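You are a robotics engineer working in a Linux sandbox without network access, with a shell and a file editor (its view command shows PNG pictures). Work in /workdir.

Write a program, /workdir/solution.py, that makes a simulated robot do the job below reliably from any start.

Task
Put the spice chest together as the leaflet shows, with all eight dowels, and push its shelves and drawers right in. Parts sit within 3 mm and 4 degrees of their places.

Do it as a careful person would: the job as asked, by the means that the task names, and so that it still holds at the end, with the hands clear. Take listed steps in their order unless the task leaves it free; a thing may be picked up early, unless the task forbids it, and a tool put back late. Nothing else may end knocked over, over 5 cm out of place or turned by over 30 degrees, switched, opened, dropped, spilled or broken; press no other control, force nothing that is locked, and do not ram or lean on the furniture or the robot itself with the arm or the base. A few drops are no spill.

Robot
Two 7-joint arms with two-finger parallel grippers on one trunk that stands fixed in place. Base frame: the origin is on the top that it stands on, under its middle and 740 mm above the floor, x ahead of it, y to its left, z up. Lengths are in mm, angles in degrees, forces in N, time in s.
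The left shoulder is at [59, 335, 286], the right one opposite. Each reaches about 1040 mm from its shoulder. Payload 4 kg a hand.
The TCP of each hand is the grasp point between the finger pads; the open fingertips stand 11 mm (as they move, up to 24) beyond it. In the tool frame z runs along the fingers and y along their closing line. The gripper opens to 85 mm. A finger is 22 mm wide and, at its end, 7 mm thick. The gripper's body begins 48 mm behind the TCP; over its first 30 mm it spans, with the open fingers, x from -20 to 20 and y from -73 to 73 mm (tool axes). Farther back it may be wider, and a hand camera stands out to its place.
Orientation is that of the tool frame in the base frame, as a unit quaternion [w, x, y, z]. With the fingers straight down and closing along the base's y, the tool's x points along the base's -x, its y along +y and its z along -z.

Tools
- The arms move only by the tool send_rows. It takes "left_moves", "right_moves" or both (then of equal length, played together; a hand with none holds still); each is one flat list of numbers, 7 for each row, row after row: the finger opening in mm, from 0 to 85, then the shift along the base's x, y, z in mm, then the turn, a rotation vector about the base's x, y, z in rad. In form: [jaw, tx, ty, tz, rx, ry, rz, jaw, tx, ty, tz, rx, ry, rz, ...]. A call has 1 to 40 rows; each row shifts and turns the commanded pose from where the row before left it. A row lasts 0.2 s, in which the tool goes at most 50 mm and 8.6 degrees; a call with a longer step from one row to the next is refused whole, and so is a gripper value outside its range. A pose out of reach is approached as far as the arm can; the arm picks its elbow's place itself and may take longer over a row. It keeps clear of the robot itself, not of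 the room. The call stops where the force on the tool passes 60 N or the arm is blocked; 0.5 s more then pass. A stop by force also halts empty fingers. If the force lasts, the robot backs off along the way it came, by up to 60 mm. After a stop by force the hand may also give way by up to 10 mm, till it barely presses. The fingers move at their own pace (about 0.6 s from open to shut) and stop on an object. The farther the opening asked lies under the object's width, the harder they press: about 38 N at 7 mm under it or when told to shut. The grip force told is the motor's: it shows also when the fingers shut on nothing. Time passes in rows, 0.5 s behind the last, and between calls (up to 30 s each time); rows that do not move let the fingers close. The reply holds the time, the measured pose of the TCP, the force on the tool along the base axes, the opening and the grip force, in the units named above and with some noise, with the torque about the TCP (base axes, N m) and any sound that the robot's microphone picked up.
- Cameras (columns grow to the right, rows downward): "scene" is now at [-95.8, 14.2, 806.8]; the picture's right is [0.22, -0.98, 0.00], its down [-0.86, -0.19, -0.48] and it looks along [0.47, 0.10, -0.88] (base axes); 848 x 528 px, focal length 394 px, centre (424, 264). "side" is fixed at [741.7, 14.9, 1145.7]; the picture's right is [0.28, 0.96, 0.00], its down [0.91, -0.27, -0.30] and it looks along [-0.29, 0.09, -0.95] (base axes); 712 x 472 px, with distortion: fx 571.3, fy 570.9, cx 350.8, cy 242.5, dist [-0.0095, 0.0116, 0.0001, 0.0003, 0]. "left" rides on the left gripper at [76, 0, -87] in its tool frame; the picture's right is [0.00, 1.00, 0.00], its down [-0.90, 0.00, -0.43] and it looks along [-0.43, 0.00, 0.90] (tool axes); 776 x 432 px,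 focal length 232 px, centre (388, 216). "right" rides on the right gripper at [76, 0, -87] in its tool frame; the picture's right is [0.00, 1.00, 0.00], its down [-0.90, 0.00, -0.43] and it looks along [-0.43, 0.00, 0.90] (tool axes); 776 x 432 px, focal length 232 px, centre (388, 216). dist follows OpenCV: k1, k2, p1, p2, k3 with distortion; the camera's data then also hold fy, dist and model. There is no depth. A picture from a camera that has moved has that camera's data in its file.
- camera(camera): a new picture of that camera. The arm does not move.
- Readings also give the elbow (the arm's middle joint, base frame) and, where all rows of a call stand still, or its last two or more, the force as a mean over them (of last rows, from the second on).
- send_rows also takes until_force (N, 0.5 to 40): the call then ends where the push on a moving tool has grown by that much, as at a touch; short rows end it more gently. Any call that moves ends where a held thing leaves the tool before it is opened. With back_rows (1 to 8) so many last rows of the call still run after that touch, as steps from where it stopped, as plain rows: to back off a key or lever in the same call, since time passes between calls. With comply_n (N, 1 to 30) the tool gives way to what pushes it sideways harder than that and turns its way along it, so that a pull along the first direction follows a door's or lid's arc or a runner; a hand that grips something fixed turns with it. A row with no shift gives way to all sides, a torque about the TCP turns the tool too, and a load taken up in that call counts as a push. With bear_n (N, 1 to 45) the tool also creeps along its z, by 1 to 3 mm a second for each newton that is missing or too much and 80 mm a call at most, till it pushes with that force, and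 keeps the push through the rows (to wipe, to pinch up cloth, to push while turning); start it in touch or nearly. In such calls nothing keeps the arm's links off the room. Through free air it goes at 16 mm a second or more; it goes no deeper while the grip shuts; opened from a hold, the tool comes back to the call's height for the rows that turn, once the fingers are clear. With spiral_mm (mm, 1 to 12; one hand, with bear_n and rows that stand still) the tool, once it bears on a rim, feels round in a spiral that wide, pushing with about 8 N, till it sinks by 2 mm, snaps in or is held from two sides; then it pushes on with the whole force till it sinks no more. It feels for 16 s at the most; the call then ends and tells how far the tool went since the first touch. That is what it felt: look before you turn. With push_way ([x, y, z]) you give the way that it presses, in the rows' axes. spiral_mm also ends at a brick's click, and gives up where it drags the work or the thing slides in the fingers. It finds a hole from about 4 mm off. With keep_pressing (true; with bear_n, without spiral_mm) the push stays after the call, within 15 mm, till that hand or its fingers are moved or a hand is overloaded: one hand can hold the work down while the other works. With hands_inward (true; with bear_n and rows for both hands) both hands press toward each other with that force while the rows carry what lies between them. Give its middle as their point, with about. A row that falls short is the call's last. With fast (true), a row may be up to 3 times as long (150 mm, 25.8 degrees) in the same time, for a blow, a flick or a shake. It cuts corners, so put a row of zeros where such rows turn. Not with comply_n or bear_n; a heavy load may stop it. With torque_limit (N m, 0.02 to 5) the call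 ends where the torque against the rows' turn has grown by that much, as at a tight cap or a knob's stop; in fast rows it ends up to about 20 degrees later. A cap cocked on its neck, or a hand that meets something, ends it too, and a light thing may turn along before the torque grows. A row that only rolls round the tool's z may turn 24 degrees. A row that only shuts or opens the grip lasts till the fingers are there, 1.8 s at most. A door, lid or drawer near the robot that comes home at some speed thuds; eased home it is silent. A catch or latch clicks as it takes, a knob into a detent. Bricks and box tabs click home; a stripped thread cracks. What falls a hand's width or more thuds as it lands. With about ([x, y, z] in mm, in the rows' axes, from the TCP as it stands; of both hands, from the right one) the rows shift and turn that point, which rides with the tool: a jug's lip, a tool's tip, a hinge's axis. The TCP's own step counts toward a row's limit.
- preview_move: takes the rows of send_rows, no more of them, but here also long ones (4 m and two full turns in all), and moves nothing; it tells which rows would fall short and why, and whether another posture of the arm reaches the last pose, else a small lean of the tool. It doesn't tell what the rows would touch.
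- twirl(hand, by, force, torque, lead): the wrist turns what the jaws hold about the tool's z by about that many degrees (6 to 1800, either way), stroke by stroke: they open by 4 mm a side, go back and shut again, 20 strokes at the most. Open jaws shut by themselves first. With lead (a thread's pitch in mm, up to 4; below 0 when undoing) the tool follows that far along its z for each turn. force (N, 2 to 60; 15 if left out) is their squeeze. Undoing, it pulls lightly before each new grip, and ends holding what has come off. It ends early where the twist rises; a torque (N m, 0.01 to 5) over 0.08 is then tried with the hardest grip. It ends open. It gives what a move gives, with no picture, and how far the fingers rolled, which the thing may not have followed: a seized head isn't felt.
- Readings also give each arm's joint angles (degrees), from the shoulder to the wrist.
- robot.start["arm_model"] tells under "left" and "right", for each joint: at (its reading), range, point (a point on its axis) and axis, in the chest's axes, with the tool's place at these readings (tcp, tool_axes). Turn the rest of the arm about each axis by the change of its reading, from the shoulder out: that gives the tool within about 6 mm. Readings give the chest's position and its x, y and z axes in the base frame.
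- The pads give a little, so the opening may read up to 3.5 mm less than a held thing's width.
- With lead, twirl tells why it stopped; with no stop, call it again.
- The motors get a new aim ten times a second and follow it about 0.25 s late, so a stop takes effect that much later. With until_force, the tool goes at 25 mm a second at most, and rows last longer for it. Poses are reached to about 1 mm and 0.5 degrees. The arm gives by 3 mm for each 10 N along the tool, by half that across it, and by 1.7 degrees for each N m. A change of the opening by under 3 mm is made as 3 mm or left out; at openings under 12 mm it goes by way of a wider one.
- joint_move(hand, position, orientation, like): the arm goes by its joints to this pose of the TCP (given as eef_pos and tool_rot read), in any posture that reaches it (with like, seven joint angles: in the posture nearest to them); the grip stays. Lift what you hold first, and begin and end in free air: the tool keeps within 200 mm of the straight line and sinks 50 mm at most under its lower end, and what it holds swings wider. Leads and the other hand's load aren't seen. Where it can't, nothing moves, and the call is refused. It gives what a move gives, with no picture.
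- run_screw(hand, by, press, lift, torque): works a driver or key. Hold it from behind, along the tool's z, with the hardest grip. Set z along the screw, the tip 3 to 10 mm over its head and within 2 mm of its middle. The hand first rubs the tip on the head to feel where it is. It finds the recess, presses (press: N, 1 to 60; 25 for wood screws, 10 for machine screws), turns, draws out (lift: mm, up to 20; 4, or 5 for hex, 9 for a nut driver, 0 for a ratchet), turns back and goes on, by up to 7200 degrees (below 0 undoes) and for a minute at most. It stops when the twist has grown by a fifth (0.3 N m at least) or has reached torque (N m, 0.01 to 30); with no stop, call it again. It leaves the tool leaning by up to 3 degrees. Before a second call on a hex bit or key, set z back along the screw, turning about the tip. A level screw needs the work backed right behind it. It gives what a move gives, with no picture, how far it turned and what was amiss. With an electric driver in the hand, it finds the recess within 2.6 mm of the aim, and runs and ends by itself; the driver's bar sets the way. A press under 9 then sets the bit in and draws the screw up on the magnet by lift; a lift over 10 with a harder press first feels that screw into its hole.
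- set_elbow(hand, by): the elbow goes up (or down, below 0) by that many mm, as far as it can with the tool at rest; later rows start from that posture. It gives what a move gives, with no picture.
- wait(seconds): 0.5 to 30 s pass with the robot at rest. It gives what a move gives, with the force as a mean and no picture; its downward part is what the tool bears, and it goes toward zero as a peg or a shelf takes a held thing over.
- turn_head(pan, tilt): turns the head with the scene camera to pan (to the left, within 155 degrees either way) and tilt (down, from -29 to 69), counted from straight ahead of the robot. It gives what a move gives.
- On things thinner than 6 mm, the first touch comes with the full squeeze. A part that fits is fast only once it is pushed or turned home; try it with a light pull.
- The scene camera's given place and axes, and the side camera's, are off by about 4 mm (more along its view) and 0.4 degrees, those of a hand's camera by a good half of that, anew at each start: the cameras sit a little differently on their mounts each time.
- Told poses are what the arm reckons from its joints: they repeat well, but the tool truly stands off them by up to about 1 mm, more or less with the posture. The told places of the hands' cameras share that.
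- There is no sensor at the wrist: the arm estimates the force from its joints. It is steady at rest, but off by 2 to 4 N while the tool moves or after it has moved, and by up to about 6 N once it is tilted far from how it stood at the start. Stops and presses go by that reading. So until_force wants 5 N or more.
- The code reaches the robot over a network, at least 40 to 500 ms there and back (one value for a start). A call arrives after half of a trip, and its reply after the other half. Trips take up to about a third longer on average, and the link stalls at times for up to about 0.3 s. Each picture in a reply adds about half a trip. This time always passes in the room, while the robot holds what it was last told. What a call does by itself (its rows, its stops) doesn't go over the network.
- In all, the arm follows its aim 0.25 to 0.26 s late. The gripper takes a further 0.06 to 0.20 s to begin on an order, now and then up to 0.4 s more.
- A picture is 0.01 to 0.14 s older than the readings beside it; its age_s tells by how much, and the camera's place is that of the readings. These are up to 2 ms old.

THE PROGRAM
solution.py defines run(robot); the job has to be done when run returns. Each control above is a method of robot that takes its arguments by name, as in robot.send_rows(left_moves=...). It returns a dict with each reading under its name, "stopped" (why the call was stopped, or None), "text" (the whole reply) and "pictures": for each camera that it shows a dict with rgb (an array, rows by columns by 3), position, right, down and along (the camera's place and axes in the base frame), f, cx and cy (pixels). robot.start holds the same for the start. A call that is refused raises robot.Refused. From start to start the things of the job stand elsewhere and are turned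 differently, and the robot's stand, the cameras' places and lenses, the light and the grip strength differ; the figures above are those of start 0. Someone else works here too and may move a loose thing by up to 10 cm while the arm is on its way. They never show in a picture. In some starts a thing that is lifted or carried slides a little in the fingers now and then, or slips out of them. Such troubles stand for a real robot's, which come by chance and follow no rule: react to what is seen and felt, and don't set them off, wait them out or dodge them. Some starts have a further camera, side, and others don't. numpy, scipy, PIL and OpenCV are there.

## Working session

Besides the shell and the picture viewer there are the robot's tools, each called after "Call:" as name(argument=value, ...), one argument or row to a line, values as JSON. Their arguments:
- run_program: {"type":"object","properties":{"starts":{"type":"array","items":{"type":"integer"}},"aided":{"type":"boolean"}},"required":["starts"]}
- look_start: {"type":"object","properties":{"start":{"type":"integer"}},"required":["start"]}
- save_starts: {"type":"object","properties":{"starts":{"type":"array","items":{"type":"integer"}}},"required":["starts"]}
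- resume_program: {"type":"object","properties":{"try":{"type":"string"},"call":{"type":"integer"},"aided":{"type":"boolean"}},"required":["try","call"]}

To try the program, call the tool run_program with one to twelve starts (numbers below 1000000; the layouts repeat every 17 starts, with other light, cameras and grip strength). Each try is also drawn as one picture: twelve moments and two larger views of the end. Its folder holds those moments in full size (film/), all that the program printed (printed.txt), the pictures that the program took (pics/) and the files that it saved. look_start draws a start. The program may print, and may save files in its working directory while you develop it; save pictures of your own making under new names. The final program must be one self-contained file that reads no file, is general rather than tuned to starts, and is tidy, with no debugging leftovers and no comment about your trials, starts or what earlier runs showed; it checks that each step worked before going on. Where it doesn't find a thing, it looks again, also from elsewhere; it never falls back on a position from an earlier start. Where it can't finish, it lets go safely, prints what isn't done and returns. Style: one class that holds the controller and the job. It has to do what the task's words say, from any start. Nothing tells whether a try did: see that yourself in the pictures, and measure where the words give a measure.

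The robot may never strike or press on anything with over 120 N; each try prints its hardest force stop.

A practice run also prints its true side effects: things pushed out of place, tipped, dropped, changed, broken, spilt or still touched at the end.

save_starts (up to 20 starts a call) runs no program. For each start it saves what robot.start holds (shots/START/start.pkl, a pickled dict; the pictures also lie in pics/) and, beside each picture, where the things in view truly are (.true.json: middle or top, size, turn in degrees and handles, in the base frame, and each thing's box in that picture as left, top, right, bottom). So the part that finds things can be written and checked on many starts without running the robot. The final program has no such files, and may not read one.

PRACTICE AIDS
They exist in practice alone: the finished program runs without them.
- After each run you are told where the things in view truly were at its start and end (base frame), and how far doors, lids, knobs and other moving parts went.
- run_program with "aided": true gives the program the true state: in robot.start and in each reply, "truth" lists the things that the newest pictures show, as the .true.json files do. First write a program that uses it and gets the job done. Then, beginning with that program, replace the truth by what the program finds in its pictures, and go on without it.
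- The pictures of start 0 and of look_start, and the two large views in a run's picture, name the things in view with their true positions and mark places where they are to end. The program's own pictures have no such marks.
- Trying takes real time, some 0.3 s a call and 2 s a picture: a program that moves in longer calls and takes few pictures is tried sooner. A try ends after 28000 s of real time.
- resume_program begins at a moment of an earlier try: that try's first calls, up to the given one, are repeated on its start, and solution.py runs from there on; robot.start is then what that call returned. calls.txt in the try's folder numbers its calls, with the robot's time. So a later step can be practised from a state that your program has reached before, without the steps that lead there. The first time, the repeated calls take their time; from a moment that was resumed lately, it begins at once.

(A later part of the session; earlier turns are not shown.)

```bash
cd /workdir && cat src/60_job.py src/70_run.py
```

```text
    # ------------------------------------------------------------------ fitting parts

    def lead_in(self, name, offset):
        """A sliding part's pose in the chest when its leading edge is at that offset from its opening."""
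        sliding = SLIDING[self.kind(name)]
        lift = shift(z=1.2 * (self.kind(name) == 'drawer'))
        return lift @ PLACES[name] @ sliding['lead'] @ shift(z=-sliding['way']) @ offset @ inverse(sliding['lead'])

    def path(self, name, chest=None):
        """The poses that a part passes on its last way in."""
        kind = self.kind(name)
        if kind in SLIDING:
            poses = [self.lead_in(name, shift(z=depth)) for depth in (-16, 10, SLIDING[kind]['held'])]
        elif kind == 'top':
            poses = [shift(0, y, z) @ PLACES[name] for y, z in ((-115, 40), (0, 25), (0, 0))]
        else:
            poses = [shift(z=z) @ PLACES[name] for z in (45, 24, 0)]
        return [(self.where['plinth'] if chest is None else chest) @ pose for pose in poses]

    def offset(self, name):
        """How far a part is from its place, along and about the chest's axes."""
        return change(shift(), inverse(self.where['plinth'] @ PLACES[name]) @ self.where[name])

    def align(self, hand, place):
        """Looks at the held part and the chest, and brings the part to a pose in the chest; returns the trim."""
        self.check_grip(hand, self.track(hand))
        return self.settle(hand, self.where['plinth'] @ place @ self.held[hand][1])

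    def slide_in(self, hand):
        """Feeds the held part into its opening, corner by corner, and slides it on."""
        name = self.held[hand][0]
        sliding = SLIDING[self.kind(name)]
        half, wall = sliding['half'], sliding['wall']
        lead = self.where[name] @ sliding['lead']
        first = np.sign(lead[:3, 0] @ (carry(self.tool(hand), CAMERA) - lead[:3, 3])) or 1

        def place(x, depth, lean, y=0.0):
            return self.lead_in(name, shift(first * x, y, depth) @ turn('y', -first * lean) @ shift(-first * half))

        for aside in (0, -1.5, 1.5, 0):
            self.align(hand, place(wall - 2, -6, 4))
            trim = self.align(hand, place(wall - 2, -3, 4))
            waves = aside + 1.8 * np.sin(np.arange(25) * np.pi / 3)
            poses = [place(wall - 2, depth, 4, y) for depth, y in zip(np.linspace(-1.5, 4, 25), waves)]
            poses += [place(wall - 1, 4.5, 3.5, aside), place(wall + 0.5, 4.5, 3, aside)]
            poses += [place(wall + 0.5, 4.5, lean, y) for lean, y in zip(np.linspace(2.6, 0, 25), waves)]
            poses += [place(half, depth, 0, aside) for depth in (6, 8, 10, 12)]
            trim = trim @ self.where['plinth']
            self.go(hand, *[trim @ pose @ self.held[hand][1] for pose in poses])
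            self.check_grip(hand, self.track(hand))
            mouth = self.where['plinth'] @ place(half, 0, 0) @ sliding['lead']
            depths = carry(inverse(mouth) @ self.where[name] @ sliding['lead'], [(-half, 0, 0), (half, 0, 0)])[:, 2]
            lag = (self.aim[hand] - self.tool(hand))[:3, 3] @ mouth[:3, 2]
            self.say('   corners', depths, 'lag %.1f' % lag, change(mouth, self.where[name] @ sliding['lead']), self.force(hand))
            entered = self.aim[hand]
            if depths.min() > 7 and lag < 3 and self.go(
                    hand, shift(*mouth[:3, 2] * (sliding['held'] - depths.mean())) @ entered, step=12, until_force=15):
                self.say('   slid', change(self.aim[hand], self.tool(hand)), self.force(hand))
                return
            self.glide(hand, shift(*-20 * mouth[:3, 2]) @ entered, step=10)
        raise Unfinished(f'the {name} does not go into its opening')

    def pushes(self, name):
        """Poses of the shut fingers against a part's front, in its frame."""
        poses = []
        for pitch, yaw, roll in lattice((22, 35, 48), (0, 30, -30, 55, -55), (0, 90, -90)):
            pose = turn('z', yaw) @ turn('x', -90 - pitch) @ turn('z', roll - 90)
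            ends = carry(pose, lattice((-11, 11), (-7, 7), (tip(0),)))
            touch = ends[ends[:, 1] > ends[:, 1].max() - 0.5].mean(0)
            spot = (0, -54, 4) if self.kind(name) == 'shelf' else (28 if yaw >= 0 else -28, -54, 24)
            poses.append(shift(*(spot - touch)) @ pose)
        return poses

    def choose_push(self, name, out):
        """The cost, hand, pose on the part and first posture that best push it in from so far out."""
        pushes, options = self.pushes(name), []
        home = self.where['plinth'] @ PLACES[name]
        for hand in HANDS:
            cost, postures = self.rate(hand, [[home @ shift(y=-y) @ push for y in (out + 25, out / 2, 0)]
                                              for push in pushes], 0, [name])
            cost += [4 * (1 - push[1, 2]) for push in pushes]
            options.append((cost.min(), hand, pushes[cost.argmin()], postures[cost.argmin()]))
        return min(options, key=lambda option: option[0])

    def push_home(self, name):
        """Pushes a shelf or a drawer right in with the shut fingers."""
        home = self.where['plinth'] @ PLACES[name]
        cost, hand, push, posture = self.choose_push(name, -(inverse(home) @ self.where[name])[1, 3])
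        self.say('push', name, hand, 'cost %.1f' % cost, push[:3, 2], push[:3, 0])
        if not np.isfinite(cost):
            raise Unfinished(f'neither hand can push the {name} in')
        self.travel(hand, posture)
        self.grip(hand, 0)
        out = self.protrusion(name, self.track(hand))
        for beyond in (2, 3, 4.5, 6):
            home = self.where['plinth'] @ PLACES[name]
            self.go(hand, home @ shift(y=-out - 6) @ push, step=20)
            self.go(hand, *[home @ shift(y=y) @ push for y in (-8, -3, beyond)], step=8, pause=1)
            self.say('   pushed', change(self.aim[hand], self.tool(hand)), self.force(hand))
            reached, self.where[name] = self.tool(hand), home
            self.glide(hand, home @ shift(y=-45) @ push)
            seen = self.protrusion(name, self.track(hand))
            felt = (push - inverse(self.where['plinth'] @ PLACES[name]) @ reached)[1, 3]
            self.say('   out seen %.1f felt %.1f' % (seen, felt))
            if felt < 1.5 and seen < SLIDING[self.kind(name)]['doubt']:
                return
            out = max(seen, felt)
        raise Unfinished(f'the {name} does not go right in')

    def protrusion(self, name, views):
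        """How far the pictures show a shelf or a drawer standing out of the chest."""
        self.refine(name, views, (1, 4, 0.5, 1, 0.5, 1), lattice((0,), range(-20, 21, 2), *[(0,)] * 4))
        return -self.offset(name)[1]

    def set_down(self, hand, pins):
        """Presses the held side or top down onto dowels that stand out so far."""
        name = self.held[hand][0]
        self.align(hand, shift(z=pins + 12) @ PLACES[name])
        for x, y in ((0, 0), (0, 1.5), (0, -1.5), (1.5, 0), (-1.5, 0)):
            hover = shift(x, y, pins + 4) @ PLACES[name]
            trim = self.align(hand, hover)
            start = self.where['plinth'] @ hover @ self.held[hand][1]
            self.press(hand, start, SINK, 3, pins + 8, 19, trim)
            self.check_grip(hand, self.track(hand))
            self.say('   seat', self.offset(name))
            if self.offset(name)[2] < pins - 6 and np.abs(self.offset(name)[3:]).max() < 3:
                return
            self.glide(hand, shift(z=3) @ start)
        raise Unfinished(f'the {name} does not go onto its dowels')

    def press_down(self, name, place, spot):
        """Presses on a spot of a part with the shut fingers until it is at its place in the chest."""
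        def touch(yaw):
            return shift(*carry(self.where['plinth'] @ place, spot)) @ turn('z', yaw) @ DOWN @ shift(z=-tip(0))

        out = (self.where[name] - self.where['plinth'] @ place)[2, 3]
        hand = min(HANDS, key=lambda hand: np.linalg.norm((self.tool(hand) - touch(0))[:3, 3]))
        yaw = heading(self.tool(hand)) + 180
        if self.apart(self.tool(hand), shift(z=out + 25) @ touch(yaw)) > 15:
            yaws, options = np.arange(0, 360, 30), []
            for hand in HANDS:
                cost, postures = self.rate(hand, [[shift(z=z) @ touch(yaw) for z in (out + 25, 0)] for yaw in yaws], 0, [name])
                options.append((cost.min(), hand, yaws[cost.argmin()], postures[cost.argmin()]))
            cost, hand, yaw, posture = min(options, key=lambda option: option[0])
            if not np.isfinite(cost):
                raise Unfinished(f'neither hand can press on the {name}')
            self.travel(hand, posture)
            self.track(hand)
        self.grip(hand, 0)
        for limit in (38, 46, 52):
            start = shift(z=out + 5) @ touch(yaw)
            out += 5 - self.press(hand, start, SINK, 3, out + 11, limit, self.settle(hand, start, 1, 2))
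            self.say('   stands out', out)
            if out < 1.2:
                break
        self.where[name] = self.where['plinth'] @ shift(z=max(out, 0)) @ place
        self.glide(hand, shift(z=out + 25) @ touch(yaw))
        if out < -4:
            self.group[name] = name
            self.astray.add(name)
            raise Unfinished(f'the {name} is missing from its place')
        if out > 2:
            raise Unfinished(f'the {name} does not go right down')

    def plug(self, hand, host, hole):
        """Starts the held dowel in a hole of a part of the chest, and lets go of it."""
        name = self.held[hand][0]
        for aside in (0, 2, -2):
            views = self.track(hand)
            if host != 'plinth':
                self.refine(host, views[:1], (0.3, 0.5, 0.3, 0.2, 0.5, 0.3))
            mouth = self.where[host] @ shift(*hole)
            spot = mouth[:3, 3] - 3 * SINK + aside * np.cross(SINK, self.tool(hand)[:3, 1])
            start = shift(*spot) @ turn('z', heading(self.where[name])) @ self.held[hand][1]
            trim = self.settle(hand, start)
            depth = self.press(hand, start, SINK, 4, 10, 16, trim) - 3
            if depth < 2.5:
                depth = self.press(hand, start, SINK, depth + 4, 10, 21, trim) - 3
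            self.say('   depth', depth)
            if depth >= 2.5:
                self.where[name] = mouth @ shift(z=-depth)
                return self.release(hand, 'plinth', 32)
            self.glide(hand, shift(z=3) @ start)
        raise Unfinished(f'the {name} does not go into its hole')

    # ------------------------------------------------------------------ the job

    def either_end(self, name, path, grips):
        """Tells whether a hand can take a lying dowel along a path, with one end or the other first."""
        for _ in range(2):
            if np.isfinite(self.choose(name, path, grips)[0]):
                return True
            self.where[name] = self.where[name] @ shift(z=35) @ turn('y', 180)
        return False

    def take_dowel(self, path):
        """Takes a dowel, one that has fallen over as soon as a hand can get at it; returns the hand."""
        spare = [name for name in self.group if self.kind(name) == 'dowel' and self.group[name] != 'plinth']
        grips = HANDLING['dowel']['lying']
        for name in (name for name in spare if self.group[name] == name):
            if self.holder(name) or self.either_end(name, path, grips) or self.fetch(name, path, grips):
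                return self.take(name, path, grips)
        standing, outside = [name for name in spare if self.group[name] != name], self.chart([self.table])
        if not standing:
            raise Unfinished('no dowel is left that a hand can get at')
        return self.take(max(standing, key=lambda name: outside(self.where[name][:3, 3])), path)

    def peg(self, host, hole):
        """Sets a dowel into a hole and presses it home."""
        mouth = self.where[host] @ shift(*hole)
        name = next((name for name in self.riders('plinth') if self.kind(name) == 'dowel'
                     and np.linalg.norm((self.where[name] - mouth)[:3, 3]) < 30), None)
        if not name:
            path = [mouth @ shift(z=z) for z in (35, 3, -10)]
            hand = self.take_dowel(path)
            name = self.held[hand][0]
            self.bring(hand, path)
            self.plug(hand, host, hole)
        home = self.where[host] @ shift(*hole) @ shift(z=-DEPTHS[self.kind(host)])
        self.press_down(name, inverse(self.where['plinth']) @ home, (0, 0, 35))

    def prepare(self, name):
        """Where a part would be hard to take to its place, moves it to a better spot, or another out of the way."""
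        def hardship():
            return self.choose(name, self.path(name))[0]

        def fetched():
            return name in GROUPS and self.fetch(name, self.path(name), HANDLING[self.kind(name)]['grips'])

        cost = hardship()
        if cost > (20 if name in GROUPS else 30) and not fetched():
            self.clear_away(hardship, cost, name)

    def mount_part(self, name):
        """Takes a side, the back, a shelf, the top or a drawer to its place."""
        kind = self.kind(name)
        if self.group[name] != 'plinth':
            if not self.holder(name):
                self.prepare(name)
            hand = self.take(name, self.path(name))
            self.bring(hand, self.path(name))
            if kind in PANELS:
                self.watch(hand, self.path(name)[-1])
            self.mark(name + ' brought')
            if kind in SLIDING:
                self.slide_in(hand)
            else:
                self.set_down(hand, 35 - DEPTHS['plinth' if kind == 'side' else 'side'])
                for dowel in self.riders('plinth'):
                    if self.kind(dowel) == 'dowel' and (kind == 'top' or np.linalg.norm(
                            (self.where[dowel] - self.where[name])[:2, 3]) < 50):
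                        del self.where[dowel], self.group[dowel]
            self.release(hand, 'plinth')
            if kind == 'back':
                self.refine(name, self.track(hand), (0.5, 0.5, 4, 0, 0.5, 0), lattice((0,), (0,), range(0, 41, 2), *[(0,)] * 3))
        if kind in ('shelf', 'drawer'):
            self.push_home(name)
        else:
            self.say('   offset', self.offset(name))
            if self.offset(name)[2] > 1.5 or kind == 'top':
                self.press_down(name, PLACES[name], {'side': (0, -5, 148), 'back': (0, 0, 147), 'top': (0, 22, 54)}[kind])
        self.where[name] = self.where['plinth'] @ PLACES[name]
        self.fitted.add(name)
        self.show(kind, 'plinth')

    def mount_drawer(self):
        """Puts in the drawer that is easiest to get at."""
        rest = [name for name in DRAWERS if name not in self.fitted]
        begun = [name for name in rest if self.holder(name) or self.group[name] == 'plinth']
        self.mount_part(min(begun or rest, key=lambda name: self.choose(name, self.path(name))[0]))

    def steps(self):
        """The job in the leaflet's order: for each step what it is called, its method and its arguments."""
        def dowels(host):
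            return [(f'dowel {k} of the {host}', self.peg, host, hole)
                    for k, hole in enumerate(HOLES[self.kind(host)], 1)]

        def parts(*names):
            return [(f'the {name}', self.mount_part, name) for name in names]

        return [('finding the parts', self.survey),
                *[(f'checking the {hand} camera', self.calibrate, hand) for hand in HANDS],
                *dowels('plinth'), ('making room before the plinth', self.position),
                *parts('side left', 'side right', 'back', 'shelf 0', 'shelf 1'),
                *dowels('side left'), *dowels('side right'), *parts('top'),
                *[(f'the {count} drawer', self.mount_drawer) for count in ('first', 'second', 'third')]]

    def persist(self, step, *arguments, tries=8):
        """Does a step; after a mishap it finds out how things stand and tries again."""
        for left in range(tries - 1, -1, -1):
            try:
                self.review()
                for name in sorted(self.astray, key=lambda name: (name not in GROUPS, name)):
                    self.find_again(name)
                    self.astray.remove(name)
                return step(*arguments)
            except (Unfinished, self.robot.Refused) as mishap:
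                self.say('MISHAP', mishap)
                self.mark(f'mishap {self.n}')
                self.aim = {hand: self.tool(hand) for hand in HANDS}
                if not left:
                    raise Unfinished(str(mishap)) from mishap

    def withdraw(self):
        """Puts down what is still held and takes both hands clear."""
        for hand in filter(self.held.get, HANDS):
            try:
                self.put_back(hand)
            except (Unfinished, self.robot.Refused):
                if self.held[hand]:
                    self.go(hand, shift(z=-self.tool(hand)[2, 3]) @ self.aim[hand], step=10, until_force=8)
                    self.held[hand] = None
                    self.grip(hand, 50)
        for hand in HANDS:
            try:
                self.travel(hand, self.rest(hand))
            except (Unfinished, self.robot.Refused):
                self.go(hand, self.tool(hand) @ shift(z=-60), step=15, until_force=10)

    def run(self):
        steps = self.steps()
        try:
            while steps:
                self.persist(*steps[0][1:])
                steps.pop(0)
            print('The spice chest is put together.')
        except Unfinished as mishap:
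            print(f'Stopped: {mishap}. Not done: {", ".join(step[0] for step in steps)}.')
        self.withdraw()


def run(robot):
    SpiceChest(robot).run()
```

```bash
cd /workdir && cat src/30_move.py src/50_handle.py
```

```text
    # ------------------------------------------------------------------ planning

    def load(self, name, grip):
        """A held thing as small balls in the tool frame; grip is the tool's pose in its frame."""
        points = [lattice(*(np.linspace(low, high, int((high - low) / 28) + 2) for low, high in box))
                  for box in np.reshape(BOXES[self.kind(name)], (-1, 3, 2))]
        points = carry(inverse(grip), np.concatenate(points))
        return np.c_[points, np.zeros(len(points))]

    def gap(self, balls, skip=(), table=True):
        """For each set of balls, the least distance to the table and the things; the pads need less of it."""
        flat = balls.reshape(-1, 4).astype(np.float32)
        least = np.minimum(flat[:, 2] - flat[:, 3], 60) if table else np.full(len(flat), 60, np.float32)
        for pose, half in self.solids([name for name in self.where if name not in skip]):
            extent = np.abs(pose[:3, :3]) @ half + 60
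            near = np.flatnonzero(flat[:, 2] - flat[:, 3] < pose[2, 3] + extent[2])
            near = near[(np.abs(flat[near, :2] - pose[:2, 3]) < extent[:2] + flat[near, 3:]).all(1)]
            beyond = np.abs((flat[near, :3] - pose[:3, 3]) @ pose[:3, :3]) - half
            distance = np.linalg.norm(np.maximum(beyond, 0), axis=1) + np.minimum(beyond.max(1), 0)
            least[near] = np.minimum(least[near], distance - flat[near, 3])
        least[flat[:, 3] == PAD] *= 4
        return least.reshape(balls.shape[:-1]).min(-1)

    def room(self, hand, postures, jaw, skip=(), load=None, other=None):
        """The free room round the arm, and round what it carries, in each posture."""
        extra = self.hand_balls(jaw) if load is None else np.r_[self.hand_balls(jaw), load]
        balls = self.balls(hand, postures, extra)
        least = self.gap(balls, skip)
        mate = HANDS[hand == 'left']
        other = self.body(mate) if other is None else other
        outer = balls[:, 12:] if load is not None else balls[:, 12:][:, balls[0, 12:, 3] > 20]
        for own, rest in ((balls[:, balls[0, :, 3] > 20], other[other[:, 3] > 20]), (outer, self.column(hand))):
            for ball in rest:
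                least = np.minimum(least, (np.linalg.norm(own[..., :3] - ball[:3], axis=2) - own[..., 3]).min(1)
                                   - ball[3] - 15)
        return least

    def margin(self, hand, postures):
        limits = self.arms[hand]['range']
        return np.minimum(postures - limits[:, 0], limits[:, 1] - postures).min(-1)

    def rate(self, hand, routes, jaw, skip=(), start=None, other=None):
        """The cost of the best way to run each route of tool poses, and the posture to enter it in."""
        routes = np.array(routes)
        ways = lattice(range(len(routes)), (0, 20, -20, 40, -40, 65, -65), (1, -1))
        which = ways[:, 0].astype(int)
        posture, miss = self.postures(hand, routes[which, -1], ways[:, 1], ways[:, 2])
        path = [posture]
        for k in range(routes.shape[1] - 2, -1, -1):
            posture, off = self.follow(hand, posture, routes[which, k])
            path.insert(0, posture)
            miss = np.maximum(miss, off)
        path = np.stack(path, 1)
        margin = self.margin(hand, path).min(1)
        start = np.broadcast_to(self.joints(hand) if start is None else start, (len(routes), 7))[which]
        cost = (np.abs(path[:, 0] - start).max(1) / 30 + np.abs(ways[:, 1]) / 12 + np.maximum(15 - margin, 0) / 2
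                + 3 * (ways[:, 2] < 0) + 3 * (path[:, 0, 5] * start[:, 5] < 0)
                + np.maximum(40 - path[..., 3].min(1), 0) / 3 + np.maximum(25 - np.abs(path[..., 5]).min(1), 0) / 5)
        cost[(miss > 0.5) | (margin < 4) | (path[..., 3].min(1) < 14)] = np.inf
        alive = np.flatnonzero(np.isfinite(cost))
        if len(alive):
            if other is None:
                mate = HANDS[hand == 'left']
                other = np.r_[self.column(mate), self.balls(mate, self.rest(mate)[None], self.hand_balls(85))[0]]
            room = self.room(hand, path[alive].reshape(-1, 7), jaw, skip, other=other)
            room = room.reshape(len(alive), -1).min(1)
            cost[alive] += np.where(room < 0, np.inf, np.maximum(14 - room, 0) ** 2 / 8)
        best = cost.reshape(len(routes), -1).argmin(1) + np.arange(len(routes)) * (len(ways) // len(routes))
        return cost[best], path[best, 0]

    def perch(self, hand, bearing, radius, tilt=0):
        """A posture high over the table, with the camera on the far side."""
        pose = (shift(*self.arms[hand]['shoulder'][:2]) @ turn('z', bearing) @ shift(radius, 0, 380)
                @ turn('y', -tilt) @ turn('z', 180) @ DOWN)
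        return self.postures(hand, pose[None], np.zeros(1), np.ones(1))[0][0]

    def rest(self, hand):
        return self.perch(hand, 15 if hand == 'left' else -15, 320)

    def exits(self, hand, posture, skip, load):
        """The postures, 40 mm apart, on the best straight way up and out from one, and the room in each."""
        pose = self.chain(hand, posture[None])[0][0]
        inward = unit((self.arms[hand]['shoulder'] - pose[:3, 3]) * (1, 1, 0))
        options = []
        for rank, aside in enumerate((0 * inward, 0.5 * inward, -pose[:3, 2], -0.5 * inward, 1.5 * inward)):
            step, stack = 40 * unit(aside - SINK), [posture]
            while len(stack) < 9:
                (ahead,), (miss,) = self.follow(hand, stack[-1][None], (shift(*step * len(stack)) @ pose)[None])
                if miss > 0.5 or self.margin(hand, ahead) < 4 or ahead[3] < 18:
                    break
                stack.append(ahead)
            room = self.room(hand, np.array(stack), self.jaw[hand], skip, load)
            count = np.argmax(np.r_[room, -99] < min(room[0], 10) - 3)
            options.append((min(room[:count].max(), 50) + min(count, 6) * step[2] / 8 - 4 * rank, stack[:count], room))
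            if options[-1][0] > 75:
                break
        return max(options, key=lambda option: option[0])[1:]

    def way(self, hand, goal):
        """The postures of a free way to a goal; the tool goes straight to the first and from the last."""
        skip, load = (), None
        if self.held[hand]:
            skip = self.riders(self.held[hand][0])
            load = np.concatenate([self.load(each, inverse(self.where[each]) @ self.tool(hand)) for each in skip])
        (outs, out_room), (ins, in_room) = (self.exits(hand, each, skip, load) for each in (self.joints(hand), goal))
        options, chance = [], np.random.default_rng(0)
        for (up, first), (down, last) in itertools.product(enumerate(outs), enumerate(ins)):
            middle, needed = (first + last) / 2, np.clip(min(out_room[up], in_room[down]) - 2, 12, 25)
            arch = np.array([0, -1, 0, 0, 0, 0.5 * np.sign(middle[5]), 0])
            detours = [[], [middle + 20 * arch], [middle + 40 * arch]]
            if up == len(outs) - 1 and down == len(ins) - 1:
                detours += [[middle + 25 * arch + each] for each in chance.normal(0, 30, (150, 7))]
            for detour in detours:
                stops = [first, *detour, last]
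                effort = np.abs(np.diff(stops, axis=0)).max(1).sum() / 20 + (up + down) / 5 + 0.6 * bool(up) + 0.6 * bool(down)
                options.append((effort + sum(np.abs(each - middle).sum() for each in detour) / 8, needed, stops))
        fallback = 0, None
        for _, needed, stops in sorted(options, key=lambda option: option[0]):
            path = np.concatenate([np.linspace(a, b, int(np.abs(b - a).max() / 3) + 4)
                                   for a, b in itertools.pairwise(stops)])
            if self.margin(hand, path).min() < min(3, self.margin(hand, stops[0])):
                continue
            room = self.room(hand, path, self.jaw[hand], skip, load).min()
            if room >= needed:
                return stops
            if room > fallback[0] + 1:
                fallback = room, stops
        if fallback[1] is None:
            raise Unfinished(f'the {hand} arm finds no free way')
        self.say('   tight way', fallback[0])
        return fallback[1]

    # ------------------------------------------------------------------ moving

    def riders(self, name):
        """The things that move with this one."""
        return [each for each, group in self.group.items() if group == self.group[name]]

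    def put(self, name, pose):
        """Notes a thing's new pose, and that of all that moves with it."""
        motion = pose @ inverse(self.where[name])
        for each in self.riders(name):
            self.where[each] = motion @ self.where[each]

    def call(self, control, **arguments):
        """Works a control and keeps track of what is held; tells whether it ran to its end."""
        self.state = getattr(self.robot, control)(**arguments)
        for hand in filter(self.held.get, HANDS):
            name, grip = self.held[hand]
            self.put(name, self.tool(hand) @ inverse(grip))
            if self.state[hand + '_opening'] < self.width(name, grip) - 4:
                self.held[hand] = None
                self.astray.add(name)
                raise Unfinished(f'the {name} has slipped out of the fingers')
        return not self.state['stopped'] and 'out of reach' not in self.state['text']

    def go(self, hand, *goals, jaw=None, step=45, pause=0, **options):
        """Takes the tool straight from pose to pose; tells whether nothing stopped it."""
        if jaw is not None:
            self.jaw[hand] = float(jaw)
        moves = [np.zeros(6)]
        for start, goal in itertools.pairwise((self.aim[hand], *goals, *goals[-1:] * pause)):
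            move = change(start, goal)
            count = int(np.ceil(max(np.linalg.norm(move[:3]) / step, np.linalg.norm(move[3:]) / 8, 0.5)))
            moves += [move / count] * count
        # Rows are read to 0.1 mm; rounding their sums keeps the errors of many short rows from adding up.
        sums = np.cumsum(moves, axis=0)
        rows = np.diff(np.c_[sums[:, :3].round(1), np.radians(sums[:, 3:]).round(4)], axis=0)
        rows = np.insert(rows, 0, self.jaw[hand], axis=1)
        for first in range(0, len(rows), 40):
            if not self.call('send_rows', **{hand + '_moves': rows[first:first + 40].ravel().tolist()}, **options):
                self.aim[hand] = self.tool(hand)
                return False
        self.aim[hand] = goals[-1]
        return True

    def glide(self, hand, *goals, **options):
        """A move through free air, which has to arrive."""
        if not self.go(hand, *goals, **options):
            raise Unfinished(f'the {hand} hand was stopped: {self.state["stopped"] or "out of reach"}')

    def grip(self, hand, jaw):
        self.go(hand, self.aim[hand], jaw=jaw)
        return self.state[hand + '_opening']

    def swing(self, hand, goal):
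        """Takes the arm to a posture along a straight line in its joints."""
        start = self.joints(hand)
        path = self.chain(hand, np.linspace(start, goal, 9))[0]
        places = path[:, :3, 3]
        direct = (np.linalg.norm(places - np.linspace(places[0], places[-1], 9), axis=1).max() < 130
                  and places[:, 2].min() > places[[0, -1], 2].min() - 30)
        x, y, z, w = Rotation.from_matrix(path[-1, :3, :3]).as_quat().tolist()
        try:
            arrived = direct and self.call('joint_move', hand=hand, position=places[-1].tolist(),
                                           orientation=[w, x, y, z], like=goal.tolist())
        except self.robot.Refused:
            self.say('REFUSED', start, goal)
            if np.abs(goal - start).max() < 30:
                return self.glide(hand, *path[1:])
            direct = False
        if not direct:
            self.swing(hand, (start + goal) / 2)
            return self.swing(hand, goal)
        self.aim[hand] = path[-1] if arrived else self.tool(hand)
        if not arrived:
            raise Unfinished(f'the {hand} arm was stopped: {self.state["stopped"]}')

    def move(self, hand, goal):
        """Takes the arm to a posture, round everything known."""
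        pose = self.chain(hand, goal[None])[0][0]
        if self.apart(self.tool(hand), pose) > 4:
            stops = self.way(hand, goal)
            if np.any(stops[0] != self.joints(hand)):
                self.glide(hand, self.chain(hand, stops[0][None])[0][0])
            for stop in stops[1:]:
                self.swing(hand, stop)
            if np.any(stops[-1] != goal):
                self.glide(hand, pose)

    def travel(self, hand, goal):
        """The same, with the other arm out of the way."""
        mate, self.watcher = HANDS[hand == 'left'], None
        self.move(mate, self.rest(mate))
        self.move(hand, goal)

    def settle(self, hand, goal, within=0.4, tries=4):
        """Brings the tool to a pose as closely as it will go, across its own axis above all."""
        wanted = goal
        for attempt in range(tries):
            self.glide(hand, wanted, step=25)
            miss = change(self.tool(hand), goal)
            across = np.linalg.norm(miss[:3] @ goal[:3, :2])
            if across < within + 0.05 * attempt and abs(miss[:3] @ goal[:3, 2]) < 1 and np.abs(miss[3:]).max() < 0.3:
                break
            wanted = changed(wanted, miss * 0.6)
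        return changed(wanted, miss * 0.5) @ inverse(goal)

    def give(self, hand, direction):
        """How the tool's aim runs ahead of it for each newton that it pushes with."""
        motion = self.jacobian(*self.chain(hand, self.joints(hand)[None]))[0]
        twist = motion.T @ (motion[:, :3] @ direction / STIFFNESS)
        return np.r_[1000 * twist[:3] + SAG * direction, np.degrees(twist[3:])]

    def press(self, hand, start, direction, touch, depth, limit, trim=np.eye(4)):
        """Pushes along a straight line from start, allowing for the arm's give, so that no side load builds up.

        It expects to meet resistance after touch mm, and ends at depth or at limit newtons.
        Returns how far the tool went; the push is taken off again.
        """
        give = self.give(hand, direction)
        spring = give[:3] @ direction
        skew = give / spring - np.r_[direction, 0, 0, 0]
        idle = self.force(hand) @ direction
        sent, lag, stiff, gone = touch, 0, 0.5, 0
        while True:
            step = np.clip((limit - lag / spring) * spring + 0.5, 1.5, 3.5)
            sent += step
            goal = changed(trim @ start, np.r_[direction * sent, 0, 0, 0] + skew * (lag + stiff * step))
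            free = self.go(hand, goal, step=6)
            gone = (self.tool(hand) - start)[:3, 3] @ direction
            stiff = np.clip((sent - gone - lag) / step, 0, 1)
            lag = max(sent - gone, 0)
            if not free or gone >= depth or idle - self.force(hand) @ direction >= limit or lag > 1.6 * limit * spring:
                break
        self.go(hand, shift(*direction * gone) @ trim @ start, step=8)
        return gone

    # ------------------------------------------------------------------ taking and holding

    def approach(self, grasp):
        return [grasp @ shift(-40, 0, -65), grasp @ shift(z=-38), grasp]

    def width(self, name, grip):
        """The width that the fingers close on; a dowel may also be taken by its ends."""
        return 35 if self.kind(name) == 'dowel' and abs(grip[2, 1]) > 0.9 else HANDLING[self.kind(name)]['width']

    def picks(self, hand, name, grips, pose, skip=()):
        """For each grip, the cost of taking a part from that pose, the like grip to use and the first posture."""
        handling, best = HANDLING[self.kind(name)], []
        for width, batch in itertools.groupby(grips, lambda grip: self.width(name, grip)):
            alike = np.array([each @ grip for grip in batch for each in handling['alike']])
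            routes = [[*self.approach(grasp), shift(z=handling['lift']) @ grasp] for grasp in pose @ alike]
            cost, postures = self.rate(hand, routes, width + handling['play'], [name, *skip])
            for rows in np.arange(len(alike)).reshape(-1, len(handling['alike'])):
                k = rows[cost[rows].argmin()]
                best.append((cost[k] + 15 * (1 - np.abs(alike[rows[0], :3, 2]).max()), alike[k], postures[k]))
        return [np.array(column) for column in zip(*best)]

    def choose(self, name, path, grips=None):
        """The cost, hand, grip and first posture that best take a part from where it is along a path."""
        handling = HANDLING[self.kind(name)]
        options = [(np.inf, None, None, None)]
        for hand in HANDS:
            for cost, grip, posture in zip(*self.picks(hand, name, grips or handling['grips'], self.where[name])):
                if cost < min(option[0] for option in options):
                    place, _ = self.rate(hand, [[pose @ alike @ grip for pose in path] for alike in handling['alike']],
                                         self.width(name, grip) + 10, [name], posture)
                    options.append((cost + place.min(), hand, grip, posture))
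        return min(options, key=lambda option: option[0])

    def holder(self, name):
        return next((hand for hand, held in self.held.items() if held and held[0] == name), None)

    def sort_out(self, name, view):
        """Makes sure by its front's colour that a drawer is the one that it is taken for."""
        front, inside = (self.tone(view, carry(self.where[name], lattice(range(-45, 46, 9), (y,), (z,))))
                         for y, z in ((-48, 43), (10, 5)))
        seen = max(DRAWERS, key=lambda each: unit(np.array(HUES[each])) @ (front - inside)[1:])
        self.say('   hue', name, seen, front - inside, front)
        if seen != name and self.group[seen] == seen:
            self.where[name], self.where[seen] = self.where[seen], self.where[name]
            raise Unfinished(f'the {seen} was taken for the {name}')

    def locate(self, name, hand, reach):
        """Finds a part in a new picture from the hand over it; it has to lie within reach of where it was."""
        planned, views = self.where[name], [self.snap(hand)]
        if self.group[name] != name or name in GROUPS:
            found = self.sight(name, views) >= LIKELY
            self.refine(name, views, (1, 1, 1, 0.5, 0.5, 0.5))
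        else:
            found = self.refine(name, views, (0.3, 3, 3, 8, 0.5, 0), ROLLS) >= SURE
        if not found:
            self.astray.add(self.group[name])
            raise Unfinished(f'the {name} is not where it was')
        if self.apart(planned, self.where[name]) > reach:
            raise Unfinished(f'the {name} has been moved')
        return views[0]

    def take(self, name, path, grips=None):
        """Picks a part up so that it can follow the path; returns the hand."""
        if self.holder(name):
            return self.holder(name)
        cost, hand, grip, posture = self.choose(name, path, grips)
        if not np.isfinite(cost):
            raise Unfinished(f'neither hand can take the {name} to its place')
        handling, width = HANDLING[self.kind(name)], self.width(name, grip)
        self.say('take', name, hand, 'cost %.1f' % cost, width)
        self.travel(hand, posture)
        view = self.locate(name, hand, 12)
        if name in DRAWERS:
            self.sort_out(name, view)
        self.go(hand, self.approach(self.where[name] @ grip)[1], jaw=width + handling['play'], until_force=12)
        self.locate(name, hand, 6)
        _, before, grasp = self.approach(self.where[name] @ grip)
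        if self.go(hand, before, grasp, until_force=12) or self.apart(self.tool(hand), grasp) < 3:
            self.settle(hand, grasp, 0.6, 2)
            self.grip(hand, 0)
        if name in GROUPS or self.group[name] != name:
            holder = 'foot' if name in GROUPS else self.group[name]
            self.origin[name] = holder, inverse(self.where[holder]) @ self.where[name]
        group, self.group[name] = self.group[name], name
        if abs(self.state[hand + '_opening'] - width) > 2:
            self.astray |= {group, name}
            self.grip(hand, width + handling['play'])
            self.glide(hand, before)
            raise Unfinished(f'the {name} is not between the fingers')
        off = inverse(grasp) @ self.tool(hand)
        self.held[hand] = name, grip @ shift(off[0, 3], 0, off[2, 3])
        self.glide(hand, shift(z=handling['lift']) @ self.aim[hand], step=15)
        return hand

    def check_grip(self, hand, views):
        """Measures how the held part sits in the fingers."""
        name, grip = self.held[hand]
        pads = self.tool(hand) @ shift(z=12)
        members = {name: inverse(pads) @ self.where[name]}
        leeway = (3, 0, 3, 0, 3, 0) if self.kind(name) in PANELS else (3, 0.4, 3, 0.3, 3, 0.3)
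        pose, quality, count = self.match(members, pads, views, leeway, SLIPS, 0.9)
        if quality < 0.6:
            pose, quality, count = self.match(members, pads, views, leeway, LONG_SLIPS)
        self.say('   grip q %.2f %d' % (quality, count), change(shift(), inverse(pads) @ pose))
        if quality >= LIKELY:
            self.where[name] = pose @ members[name]
            self.held[hand] = name, inverse(self.where[name]) @ self.tool(hand)

    def bring(self, hand, path):
        """Carries the held part to the start of a path, in whichever of its like poses suits the arm."""
        name, grip = self.held[hand]
        grips = [alike @ grip for alike in HANDLING[self.kind(name)]['alike']]
        cost, postures = self.rate(hand, [[pose @ each for pose in path] for each in grips],
                                   self.width(name, grip) + 10, self.riders(name))
        if not np.isfinite(cost).any():
            raise Unfinished(f'the {hand} hand cannot bring the {name} to its place')
        self.held[hand] = name, grips[cost.argmin()]
        self.travel(hand, postures[cost.argmin()])

    def release(self, hand, group, back=45):
        """Lets go of the held part, which from now on moves with that group."""
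        name, grip = self.held[hand]
        self.held[hand] = None
        self.group[name] = group
        self.grip(hand, self.width(name, grip) + 12)
        self.glide(hand, self.aim[hand] @ shift(z=-back), step=25)

    def put_back(self, hand):
        """Sets the held part down where it was taken from."""
        name = self.held[hand][0]
        holder, seat = self.origin[name]
        path = [shift(z=z) @ self.where[holder] @ seat for z in (HANDLING[self.kind(name)]['lift'], 0)]
        self.bring(hand, path)
        self.settle(hand, path[0] @ self.held[hand][1])
        self.go(hand, path[1] @ self.held[hand][1], step=10, until_force=10)
        self.release(hand, name if name in GROUPS else holder)
```

```bash
cd /workdir && cat src/40_find.py; cat dev/hook.py dev/body.py dev/mk.sh dev/lg.sh
```

```text
    # ------------------------------------------------------------------ finding things

    def cluster(self, names):
        """These things' poses in a level frame under their middle, and that frame."""
        frame = shift(*np.mean([pose[:2, 3] for pose, _ in self.solids(names)], 0))
        return {name: inverse(frame) @ self.where[name] for name in names}, frame

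    def grounded(self, name):
        """The same for a thing and all that moves with it, with the lowest of them put flat on the table."""
        members, frame = self.cluster(self.riders(name))
        lowest = min(corners[:, 2].min() for corners in self.corners(members))
        return {each: shift(z=-lowest) @ place for each, place in members.items()}, frame

    def sight(self, name, views, still=0.0):
        """Finds a standing thing, and all that moves with it, near where it was; tells how well it is borne out.

        What is known of its place is kept if it seems to have moved by less than still.
        """
        members, frame = self.grounded(name)
        pose, quality, count = self.match(members, frame, views, (5, 5, 1, 0, 0, 3), SHOVES)
        self.say('   sight', name, views[0]['source'], '%.2f %d' % (quality, count), change(frame, pose)[[0, 1, 2, 5]])
        if count < (40 if quality < 0.9 else 25):
            return 0.0
        if quality >= LIKELY and self.apart(frame, pose) >= still:
            self.put(name, pose @ members[name])
        return quality

    @staticmethod
    def apart(first, second):
        """By about how much the corners of a part differ between two poses."""
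        return np.linalg.norm(change(first, second) * (1, 1, 1, 1.5, 1.5, 1.5))

    def refine(self, name, views, leeway, steps=np.zeros((1, 6))):
        """Fits one part by itself, in its own axes, as it may sit a little differently among the others."""
        pose, quality, count = self.match({name: shift()}, self.where[name], views, leeway, steps, 0.85)
        self.say('   refine', name, '%.2f %d' % (quality, count), change(shift(), inverse(self.where[name]) @ pose))
        if quality >= LIKELY:
            self.where[name] = pose
        return quality

    def track(self, hand):
        """Finds the chest in new pictures from a hand and from afar, and makes them agree; returns them."""
        own, head = self.snap(hand), self.snap('scene')
        if self.sight('plinth', [own]) < SURE:
            seen = self.sight('plinth', [head], 1.5)
            if self.sight('plinth', [own]) < LIKELY:
                if seen < LIKELY:
                    self.astray.add('plinth')
                    raise Unfinished('the chest is not where it was')
                return [own, head]
        others = [head, dict(self.snap(self.watcher), source='watcher')] if self.watcher else [head]
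        for view in others:
            self.register(view, self.riders('plinth'), (2, 2, 2, 0.1, 0.1, 0.1))
        return [own, *others]

    def register(self, view, names, leeway):
        """Corrects a camera's seat so that its picture shows these things where they are known to be."""
        before = self.mount[view['source']]
        members = {name: self.where[name] for name in names}
        _, quality, count = self.fit(members, shift(), [view], np.zeros(6), (5, 3, 2, 2), leeway)
        self.say('   register', view['source'], '%.2f %d' % (quality, count), self.mount[view['source']] - before)
        if quality < LIKELY or count < 60:
            self.mount[view['source']] = before

    def watch(self, hand, end):
        """Has the other hand look at the face of a held panel, which this one sees edge-on, until it is at end."""
        mate, name = HANDS[hand == 'left'], self.held[hand][0]
        middle = carry(self.where[name], np.reshape(BOXES[self.kind(name)][0], (3, 2)).mean(1))
        stations = lattice(range(0, 360, 20), (25, 40, 55), (0, 90, 180, 270), (330, 400, 480))
        poses = np.array([shift(*middle) @ turn('z', bearing) @ turn('y', tilt) @ self.above((0, 0, 0), roll, away, 0)
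                          for bearing, tilt, roll, away in stations])
        arm, eyes = self.body(hand), self.spread(poses, CAMERA[None])
        lines = middle + (eyes - middle) * np.linspace(0.15, 1, 12)[:, None]
        free = np.minimum(self.gap(np.concatenate([lines, np.ones_like(lines[..., :1])], 2), [name]),
                          (np.linalg.norm(lines[:, :, None] - arm[:, :3], axis=3) - arm[:, 3]).min((1, 2)))
        facing = np.abs(unit(eyes[:, 0] - middle) @ self.tool(hand)[:3, 1])
        keep = np.flatnonzero((free > 20) & (facing > 0.45))
        if len(keep):
            swept = np.r_[arm, arm + (*(end - self.where[name])[:3, 3], 0)] + (0, 0, 0, 30)
            cost, postures = self.rate(mate, poses[keep, None], self.jaw[mate], other=swept)
            cost += 15 * (1 - facing[keep]) + stations[keep, 3] / 40 + np.maximum(50 - free[keep], 0) / 6
            self.say('watch', mate, '%.1f' % cost.min(), stations[keep[cost.argmin()]], facing[keep[cost.argmin()]])
            if cost.min() < 40:
                self.move(mate, postures[cost.argmin()])
                self.watcher, self.mount['watcher'] = mate, self.mount[mate]

    def look_over(self):
        """Pictures of the whole table from both hands."""
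        views = []
        for hand, stations in (('left', ((-45, 280, 0), (-50, 520, 10), (-20, 520, 10), (10, 520, 10))),
                               ('right', ((-15, 320, 0), (-10, 520, 10), (25, 520, 10), (60, 520, 10), (55, 280, 0)))):
            for station in () if self.held[hand] else stations:
                self.travel(hand, self.perch(hand, *station))
                views.append(self.snap(hand))
        return views

    def hover(self, point):
        """Pictures of a place from above, two from a free hand and one from the head."""
        views = [self.snap('scene')]
        for yaws in (range(0, 180, 30), range(180, 360, 30)):
            options = []
            for hand in (hand for hand in HANDS if not self.held[hand]):
                stations = lattice(yaws, (260, 330, 400), (25, -80))
                cost, postures = self.rate(hand, [[self.above((*point[:2], 0), *each)] for each in stations], 85)
                cost += stations[:, 1] / 25 - stations[:, 2] / 40
                options.append((cost.min(), hand, postures[cost.argmin()]))
            cost, hand, posture = min(options, key=lambda option: option[0])
            if np.isfinite(cost):
                self.travel(hand, posture)
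                self.grip(hand, 85)
                views.insert(0, self.snap(hand))
        return views

    def candidates(self, members, views, *area):
        """Poses that explain the pictures for things that stand together, each with its merit."""
        fits = [(score, *self.fit(members, pose, views)) for pose, score in self.search(members, views, *area)]
        self.say('   seek', list(members)[:1], np.round([fit[0] + fit[2] for fit in fits], 2))
        return [(score + quality, pose) for score, pose, quality, count in fits if count >= 12]

    def seek(self, members, views, *area):
        """The best of these where nothing else stands."""
        others = self.chart([np.concatenate(self.corners([name])) for name in self.where if name not in members])
        return max((each for each in self.candidates(members, views, *area) if others(each[1][:3, 3]) > 0),
                   key=lambda each: each[0], default=(0.0, None))

    def survey(self):
        """Looks over the table and finds everything."""
        for hand in HANDS:
            self.glide(hand, shift(z=max(380 - self.tool(hand)[2, 3], 0)) @ self.aim[hand], jaw=85)
        self.where, self.group = dict(FIXED), {}
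        views = self.look_over()
        for group, members in GROUPS.items():
            merit, pose = self.seek(members, views)
            if merit < 0.9:
                merit, pose = self.seek(members, [*views, self.snap('scene')])
            if merit < 0.9:
                raise Unfinished(f'the {group} was not found')
            for name, place in members.items():
                self.where[name], self.group[name] = pose @ place, group
        self.table = np.concatenate(self.footprints(self.group))
        middle = np.mean([self.where[group][:3, 3] for group in GROUPS], 0)
        x, y, z = (middle - self.robot.start['pictures']['scene']['position']).tolist()
        self.call('turn_head', pan=math.degrees(math.atan2(y, x)), tilt=math.degrees(math.atan2(-z, math.hypot(x, y))))
        self.register(self.snap('scene'), self.group, (4, 4, 6, 0.4, 0.4, 0.4))

    def review(self):
        """Notes what a picture from the head shows to have been moved on the table."""
        groups = [group for group in GROUPS
                  if self.group.get(group) == group and not self.holder(group) and group not in self.astray]
        views = [self.snap('scene')] if groups else []
        for group in groups:
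            members, frame = self.grounded(group)
            _, quality, count = self.fit(members, frame, views, (5, 5, 0, 0, 0, 3), (3, 2))
            if count >= 60 and quality < (0.55 if group == 'stand' else 0.75) and all(self.pattern(members)):
                merit, pose = self.seek(members, views, frame[:2, 3], (125, 125))
                self.say('   review', group, '%.2f %d' % (quality, count), 'merit %.2f' % merit)
                if (merit >= 1 and self.apart(frame, pose) > 15
                        and self.fit(members, pose, views, spans=(2,))[1] > max(quality + 0.15, 0.8)):
                    self.say('   MOVED', group, change(frame, pose))
                    self.astray.add(group)

    def fallen(self, name, views, *area):
        """Looks for a dowel that lies on the table or on something low; returns the merit and its pose."""
        found = [(0.0, None)]
        for level in LEVELS:
            lying = shift(z=level) @ LYING
            found += [(merit, pose @ lying) for merit, pose in self.candidates({name: lying}, views, *area)
                      if abs(self.gap(np.array([[*carry(pose @ lying, (0, 0, 17.5)), 4]]), [name])) < 2]
        return max(found, key=lambda each: each[0])

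    def back_in(self, name, views):
        """Tells whether a part has fallen back into the rack or the block that it came from, and notes it."""
        holder, seat = self.origin[name]
        self.sight(holder, views)
        self.where[name] = self.where[holder] @ seat
        if self.kind(name) == 'dowel':
            found = (self.refine(name, views, (3, 3, 1, 2, 2, 2)) >= SURE
                     and self.tone(views[0], carry(self.where[name], [(0, 0, 35)]))[0] > -0.1)
        else:
            found = self.refine(name, views, (3, 3, 1, 2, 2, 2), SHOVES[SHOVES[:, 5] == 0]) >= SURE
        if found:
            self.group[name] = holder
        return found

    def find_again(self, name):
        """Finds a thing that has been moved or has slipped out of the fingers."""
        last = self.where[name][:3, 3]
        if name not in GROUPS:
            self.where[name] = self.where[self.origin[name][0]] @ self.origin[name][1]
        elif self.group[name] == name:
            self.put(name, shift(*last[:2]) @ turn('z', heading(self.where[name])))
        for area in ((last[:2], (170, 170)), ()):
            views = self.hover(last) if area else [*self.look_over(), self.snap('scene')]
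            if self.sight(name, views) >= SURE if name in GROUPS else self.back_in(name, views):
                return
            if name in GROUPS:
                members = self.grounded(name)[0]
                merit, pose = self.seek(members, views, *area)
                if merit >= 1:
                    return self.put(name, pose @ members[name])
            elif self.kind(name) == 'dowel':
                merit, pose = self.fallen(name, views, *area)
                if merit >= 1.2:
                    return self.put(name, pose)
        raise Unfinished(f'the {name} cannot be found where a hand could take it')

    @staticmethod
    def above(point, yaw, height, lead=25):
        """The tool's pose, fingers down, that has the camera so high over a point and lead mm past it."""
        return shift(*point) @ turn('z', yaw) @ DOWN @ shift(lead - CAMERA[0], 0, -CAMERA[2] - height)

    def calibrate(self, hand):
        """Finds how the hand's camera sits, from pictures of one thing taken with the wrist turned about."""
        plans = []
        for name in ('plinth', 'top', 'block', *DRAWERS):
            point = carry(self.where[name], (0, 0, 25))
            x, y, _ = point - self.arms[hand]['shoulder']
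            stations = []
            for roll, height, aside in ((90, 290, 0), (90, 180, 0), (180, 200, 70), (180, 200, -70), (270, 180, 0), (270, 290, 0)):
                poses = [self.above(point, np.degrees(np.arctan2(y, x)) + roll, height + rise, 10) @ shift(y=aside)
                         for rise in (0, 40, 80, 120)]
                cost, postures = self.rate(hand, [[pose] for pose in poses], 85)
                if np.isfinite(cost).any():
                    stations.append(postures[np.argmin(cost + 3 * np.arange(4))])
            plans.append((name, stations))
            if len(stations) == 6:
                break
        name, stations = max(plans, key=lambda plan: len(plan[1]))
        views = []
        for posture in stations:
            self.travel(hand, posture)
            views.append(self.snap(hand))
        members, frame = self.grounded(name)
        seen = [self.match(members, frame, [view], (9, 9, 0, 0, 0, 5), SHOVES, LIKELY)[0] for view in views]
        frame = changed(frame, np.mean([change(frame, pose) for pose in seen], 0))
        pose, quality, _ = self.fit(members, frame, views, (9, 9, 0, 0, 0, 5), (9, 5, 3, 2, 2),
                                    mount=(1.5, 1.5, 2.5, 0.2, 0.2, 0.2))
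        self.say('cal', hand, name, len(views), '%.2f' % quality, self.mount[hand])
        if quality < (0.85 if name == 'plinth' else SURE):
            self.mount[hand] = np.zeros(6)
            self.astray.add(name)
            raise Unfinished(f'the {hand} camera does not show the {name} as it should')
        self.put(name, pose @ members[name])


import pickle, time, glob
np.set_printoptions(precision=2,suppress=True,linewidth=220)
MID={'dowel':(0,0,17.5),'side':(0,0,74),'back':(0,0,73.5),'shelf':(0,0,4),'top':(0,0,27),'drawer':(0,-9,21.5),'plinth':(0,0,13)}
class Dev(SpiceChest):
    last=None
    def __init__(s,robot):
        s.log=[]; s.shots=[]; s.truth=robot.start.get('truth'); s.n=0; s.out=open('log.txt','w'); s.marks={}; s.at={}
        super().__init__(robot)
    def say(s,*a): print('%d@%.0f'%(s.n,s.state['clock']),*a,file=s.out,flush=True)
    def call(s,control,**k):
        s.n+=1
        try: ok=super().call(control,**k)
        except Unfinished: s.say('LOST',control,s.state['stopped'],[(h,s.tool(h)[:3,3].round()) for h in HANDS],[l[:100] for l in s.state['text'].split('\n') if 'sound' in l or 'thud' in l]); raise
        if not ok: s.say('STOP',control,s.state['stopped'],[l[:160] for l in s.state['text'].split('\n') if not l.startswith(('left_','right_','chest ','head ','clock','left joints','right joints','stopped'))])
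        return ok
    def rep(s,a,start):
        s.say('     '+' | '.join('%.1f %s %s'%((inverse(start)@l['tool'])[2,3],(change(start,l['tool'])[:3]@start[:3,:2]).round(1),(l['F']@start[:3,:3]).round().astype(int)) for l in s.log[a:]).replace('  ',' ').replace('[ ','['))
    def press(s,h,start,*a,**k):
        n=len(s.log); r=super().press(h,start,*a,**k); s.say('     ',' '.join('%.1f/%d'%(start[2,3]-l['tool'][2,3],l['F'][2]) for l in s.log[n:]),'side',(s.log[-2]['tool']-start)[:2,3].round(1),s.log[-2]['F'][:2].round()); return r
    def auto(s):
        import re
        here=np.r_[s.tool('left')[:3,3],s.tool('right')[:3,3]]; C=[]
        for f in sorted(glob.glob('/workdir/runs/*/log.txt'),reverse=True):
            tags=[m[2] for l in open(f) if (m:=re.match(r'\d+@(\d+) MARK (.*)',l)) and abs(int(m[1])-s.state['clock'])<2]
            if not tags: continue
            m=pickle.load(open(f.replace('log.txt','dump.pkl'),'rb'))
            C+=[(np.abs(m['at'][t]-here).max(),f,t,m['marks'][t]) for t in tags]
            if C and min(C)[0]<1: break
        e,f,tag,state=min(C); assert e<15,e
        s.__dict__.update(pickle.loads(state)); s.say('restored',f,tag,e); s.aim={h:s.tool(h) for h in HANDS} if e>1 else s.aim; return tag
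    def go(s,h,*goals,**k):
        r=super().go(h,*goals,**k); goal=goals[-1]
        s.log.append(dict(n=s.n,h=h,goal=goal,tool=s.tool(h),q=s.joints(h),F=s.force(h),T=s.state[h+'_ft_torque'],op=s.state[h+'_opening'],t=s.state['clock'],ok=r)); return r
    def snap(s,h):
        s.n+=1; r=s.robot.camera(camera=h); p=r['pictures'][h]; s.truth=r.get('truth',s.truth) if h in HANDS else s.truth; s.htruth=r.get('truth')
        s.shots.append(dict(p,n=s.n,hand=h,q={k:s.joints(k) for k in HANDS},jaw={k:s.state[k+'_opening'] for k in HANDS},where=dict(s.where),group=dict(s.group),mount=s.mount[h].copy(),held=s.held.get(h),helds=dict(s.held),tool=s.tool(h) if h in HANDS else None,tools={k:s.tool(k) for k in HANDS},truth=s.htruth))
        if h in HANDS and s.held[h] and s.truth and s.held[h][0]!=s.last:
            name=s.held[h][0]; k=s.kind(name); c=carry(s.where[name],MID[k]); T=[t for t in s.truth if k in t['name']]
            if T: t=min(T,key=lambda t:np.linalg.norm(t['centre']-c)); s.say('   HELD off',name,((t['centre']-c)@s.tool(h)[:3,:3]).round(1),'yaw',round((t['yaw']-heading(s.where[name])+45)%90-45),'tilt',t['tilt'])
        if h in HANDS: s.last=s.held[h] and s.held[h][0]
        return s.view(h,p)
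    def show(s,*names):
        s.say('   truth',[(t['name'][-6:],[int(v) for v in t['centre']],int(t['yaw']),t['tilt'],t['foot_top_z']) for t in s.truth or [] if any(n in t['name'] for n in names)])
    def mark(s,tag):
        s.marks[tag]=pickle.dumps({k:v for k,v in s.__dict__.items() if k not in('robot','state','log','shots','out','marks','at','outlines','truth')}); s.at[tag]=np.r_[s.tool('left')[:3,3],s.tool('right')[:3,3]]; s.say('MARK',tag)
    def restore(s,f,tag): s.__dict__.update(pickle.loads(pickle.load(open(f,'rb'))['marks'][tag]))
    def dump(s):
        for v in s.shots: v['rgb']=cv2.imencode('.jpg',np.asarray(v['rgb'],np.uint8),[cv2.IMWRITE_JPEG_QUALITY,96])[1]
        pickle.dump(dict(start={k:v for k,v in s.robot.start.items() if k!='pictures'},views=s.shots[:150],log=s.log,marks=s.marks,at=s.at),open('dump.pkl','wb'))
        pickle.dump(s.shots[150:],open('more.pkl','wb'))
def xy(T): return np.r_[T[:3,3],heading(T)]
def run(robot):
    s=Dev(robot)
    try: body(s)
    except BaseException as e:
        import traceback; s.say(traceback.format_exc()[-1500:]); print('FAILED',repr(e)[:200])
    finally: s.dump()
def body(s):
    tag=s.auto() if s.state['clock']>1 else None
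    done=s.__dict__.get('done',0) if tag else 0
    s.__dict__.setdefault('fitted',set())
    try:
        for k,(name,*step) in enumerate(s.steps()):
            if k<done: continue
            s.done=k; s.persist(*step); s.done=k+1; s.mark(name)
        print('ALL DONE')
    except Unfinished as e: print('GAVE UP',name,e); s.say('GAVE UP',name,e)
    s.withdraw()
#!/bin/bash
cd /workdir; cat src/*.py dev/hook.py $1 > solution.py; python3 -m py_compile solution.py
#!/bin/bash
cd /workdir; date; n=$(ls runs | tail -1 | cut -d_ -f1); for d in runs/${n}_*; do echo "== $d"; grep -E "${2:-.}" $d/log.txt | cut -c1-${1:-220}; done
```

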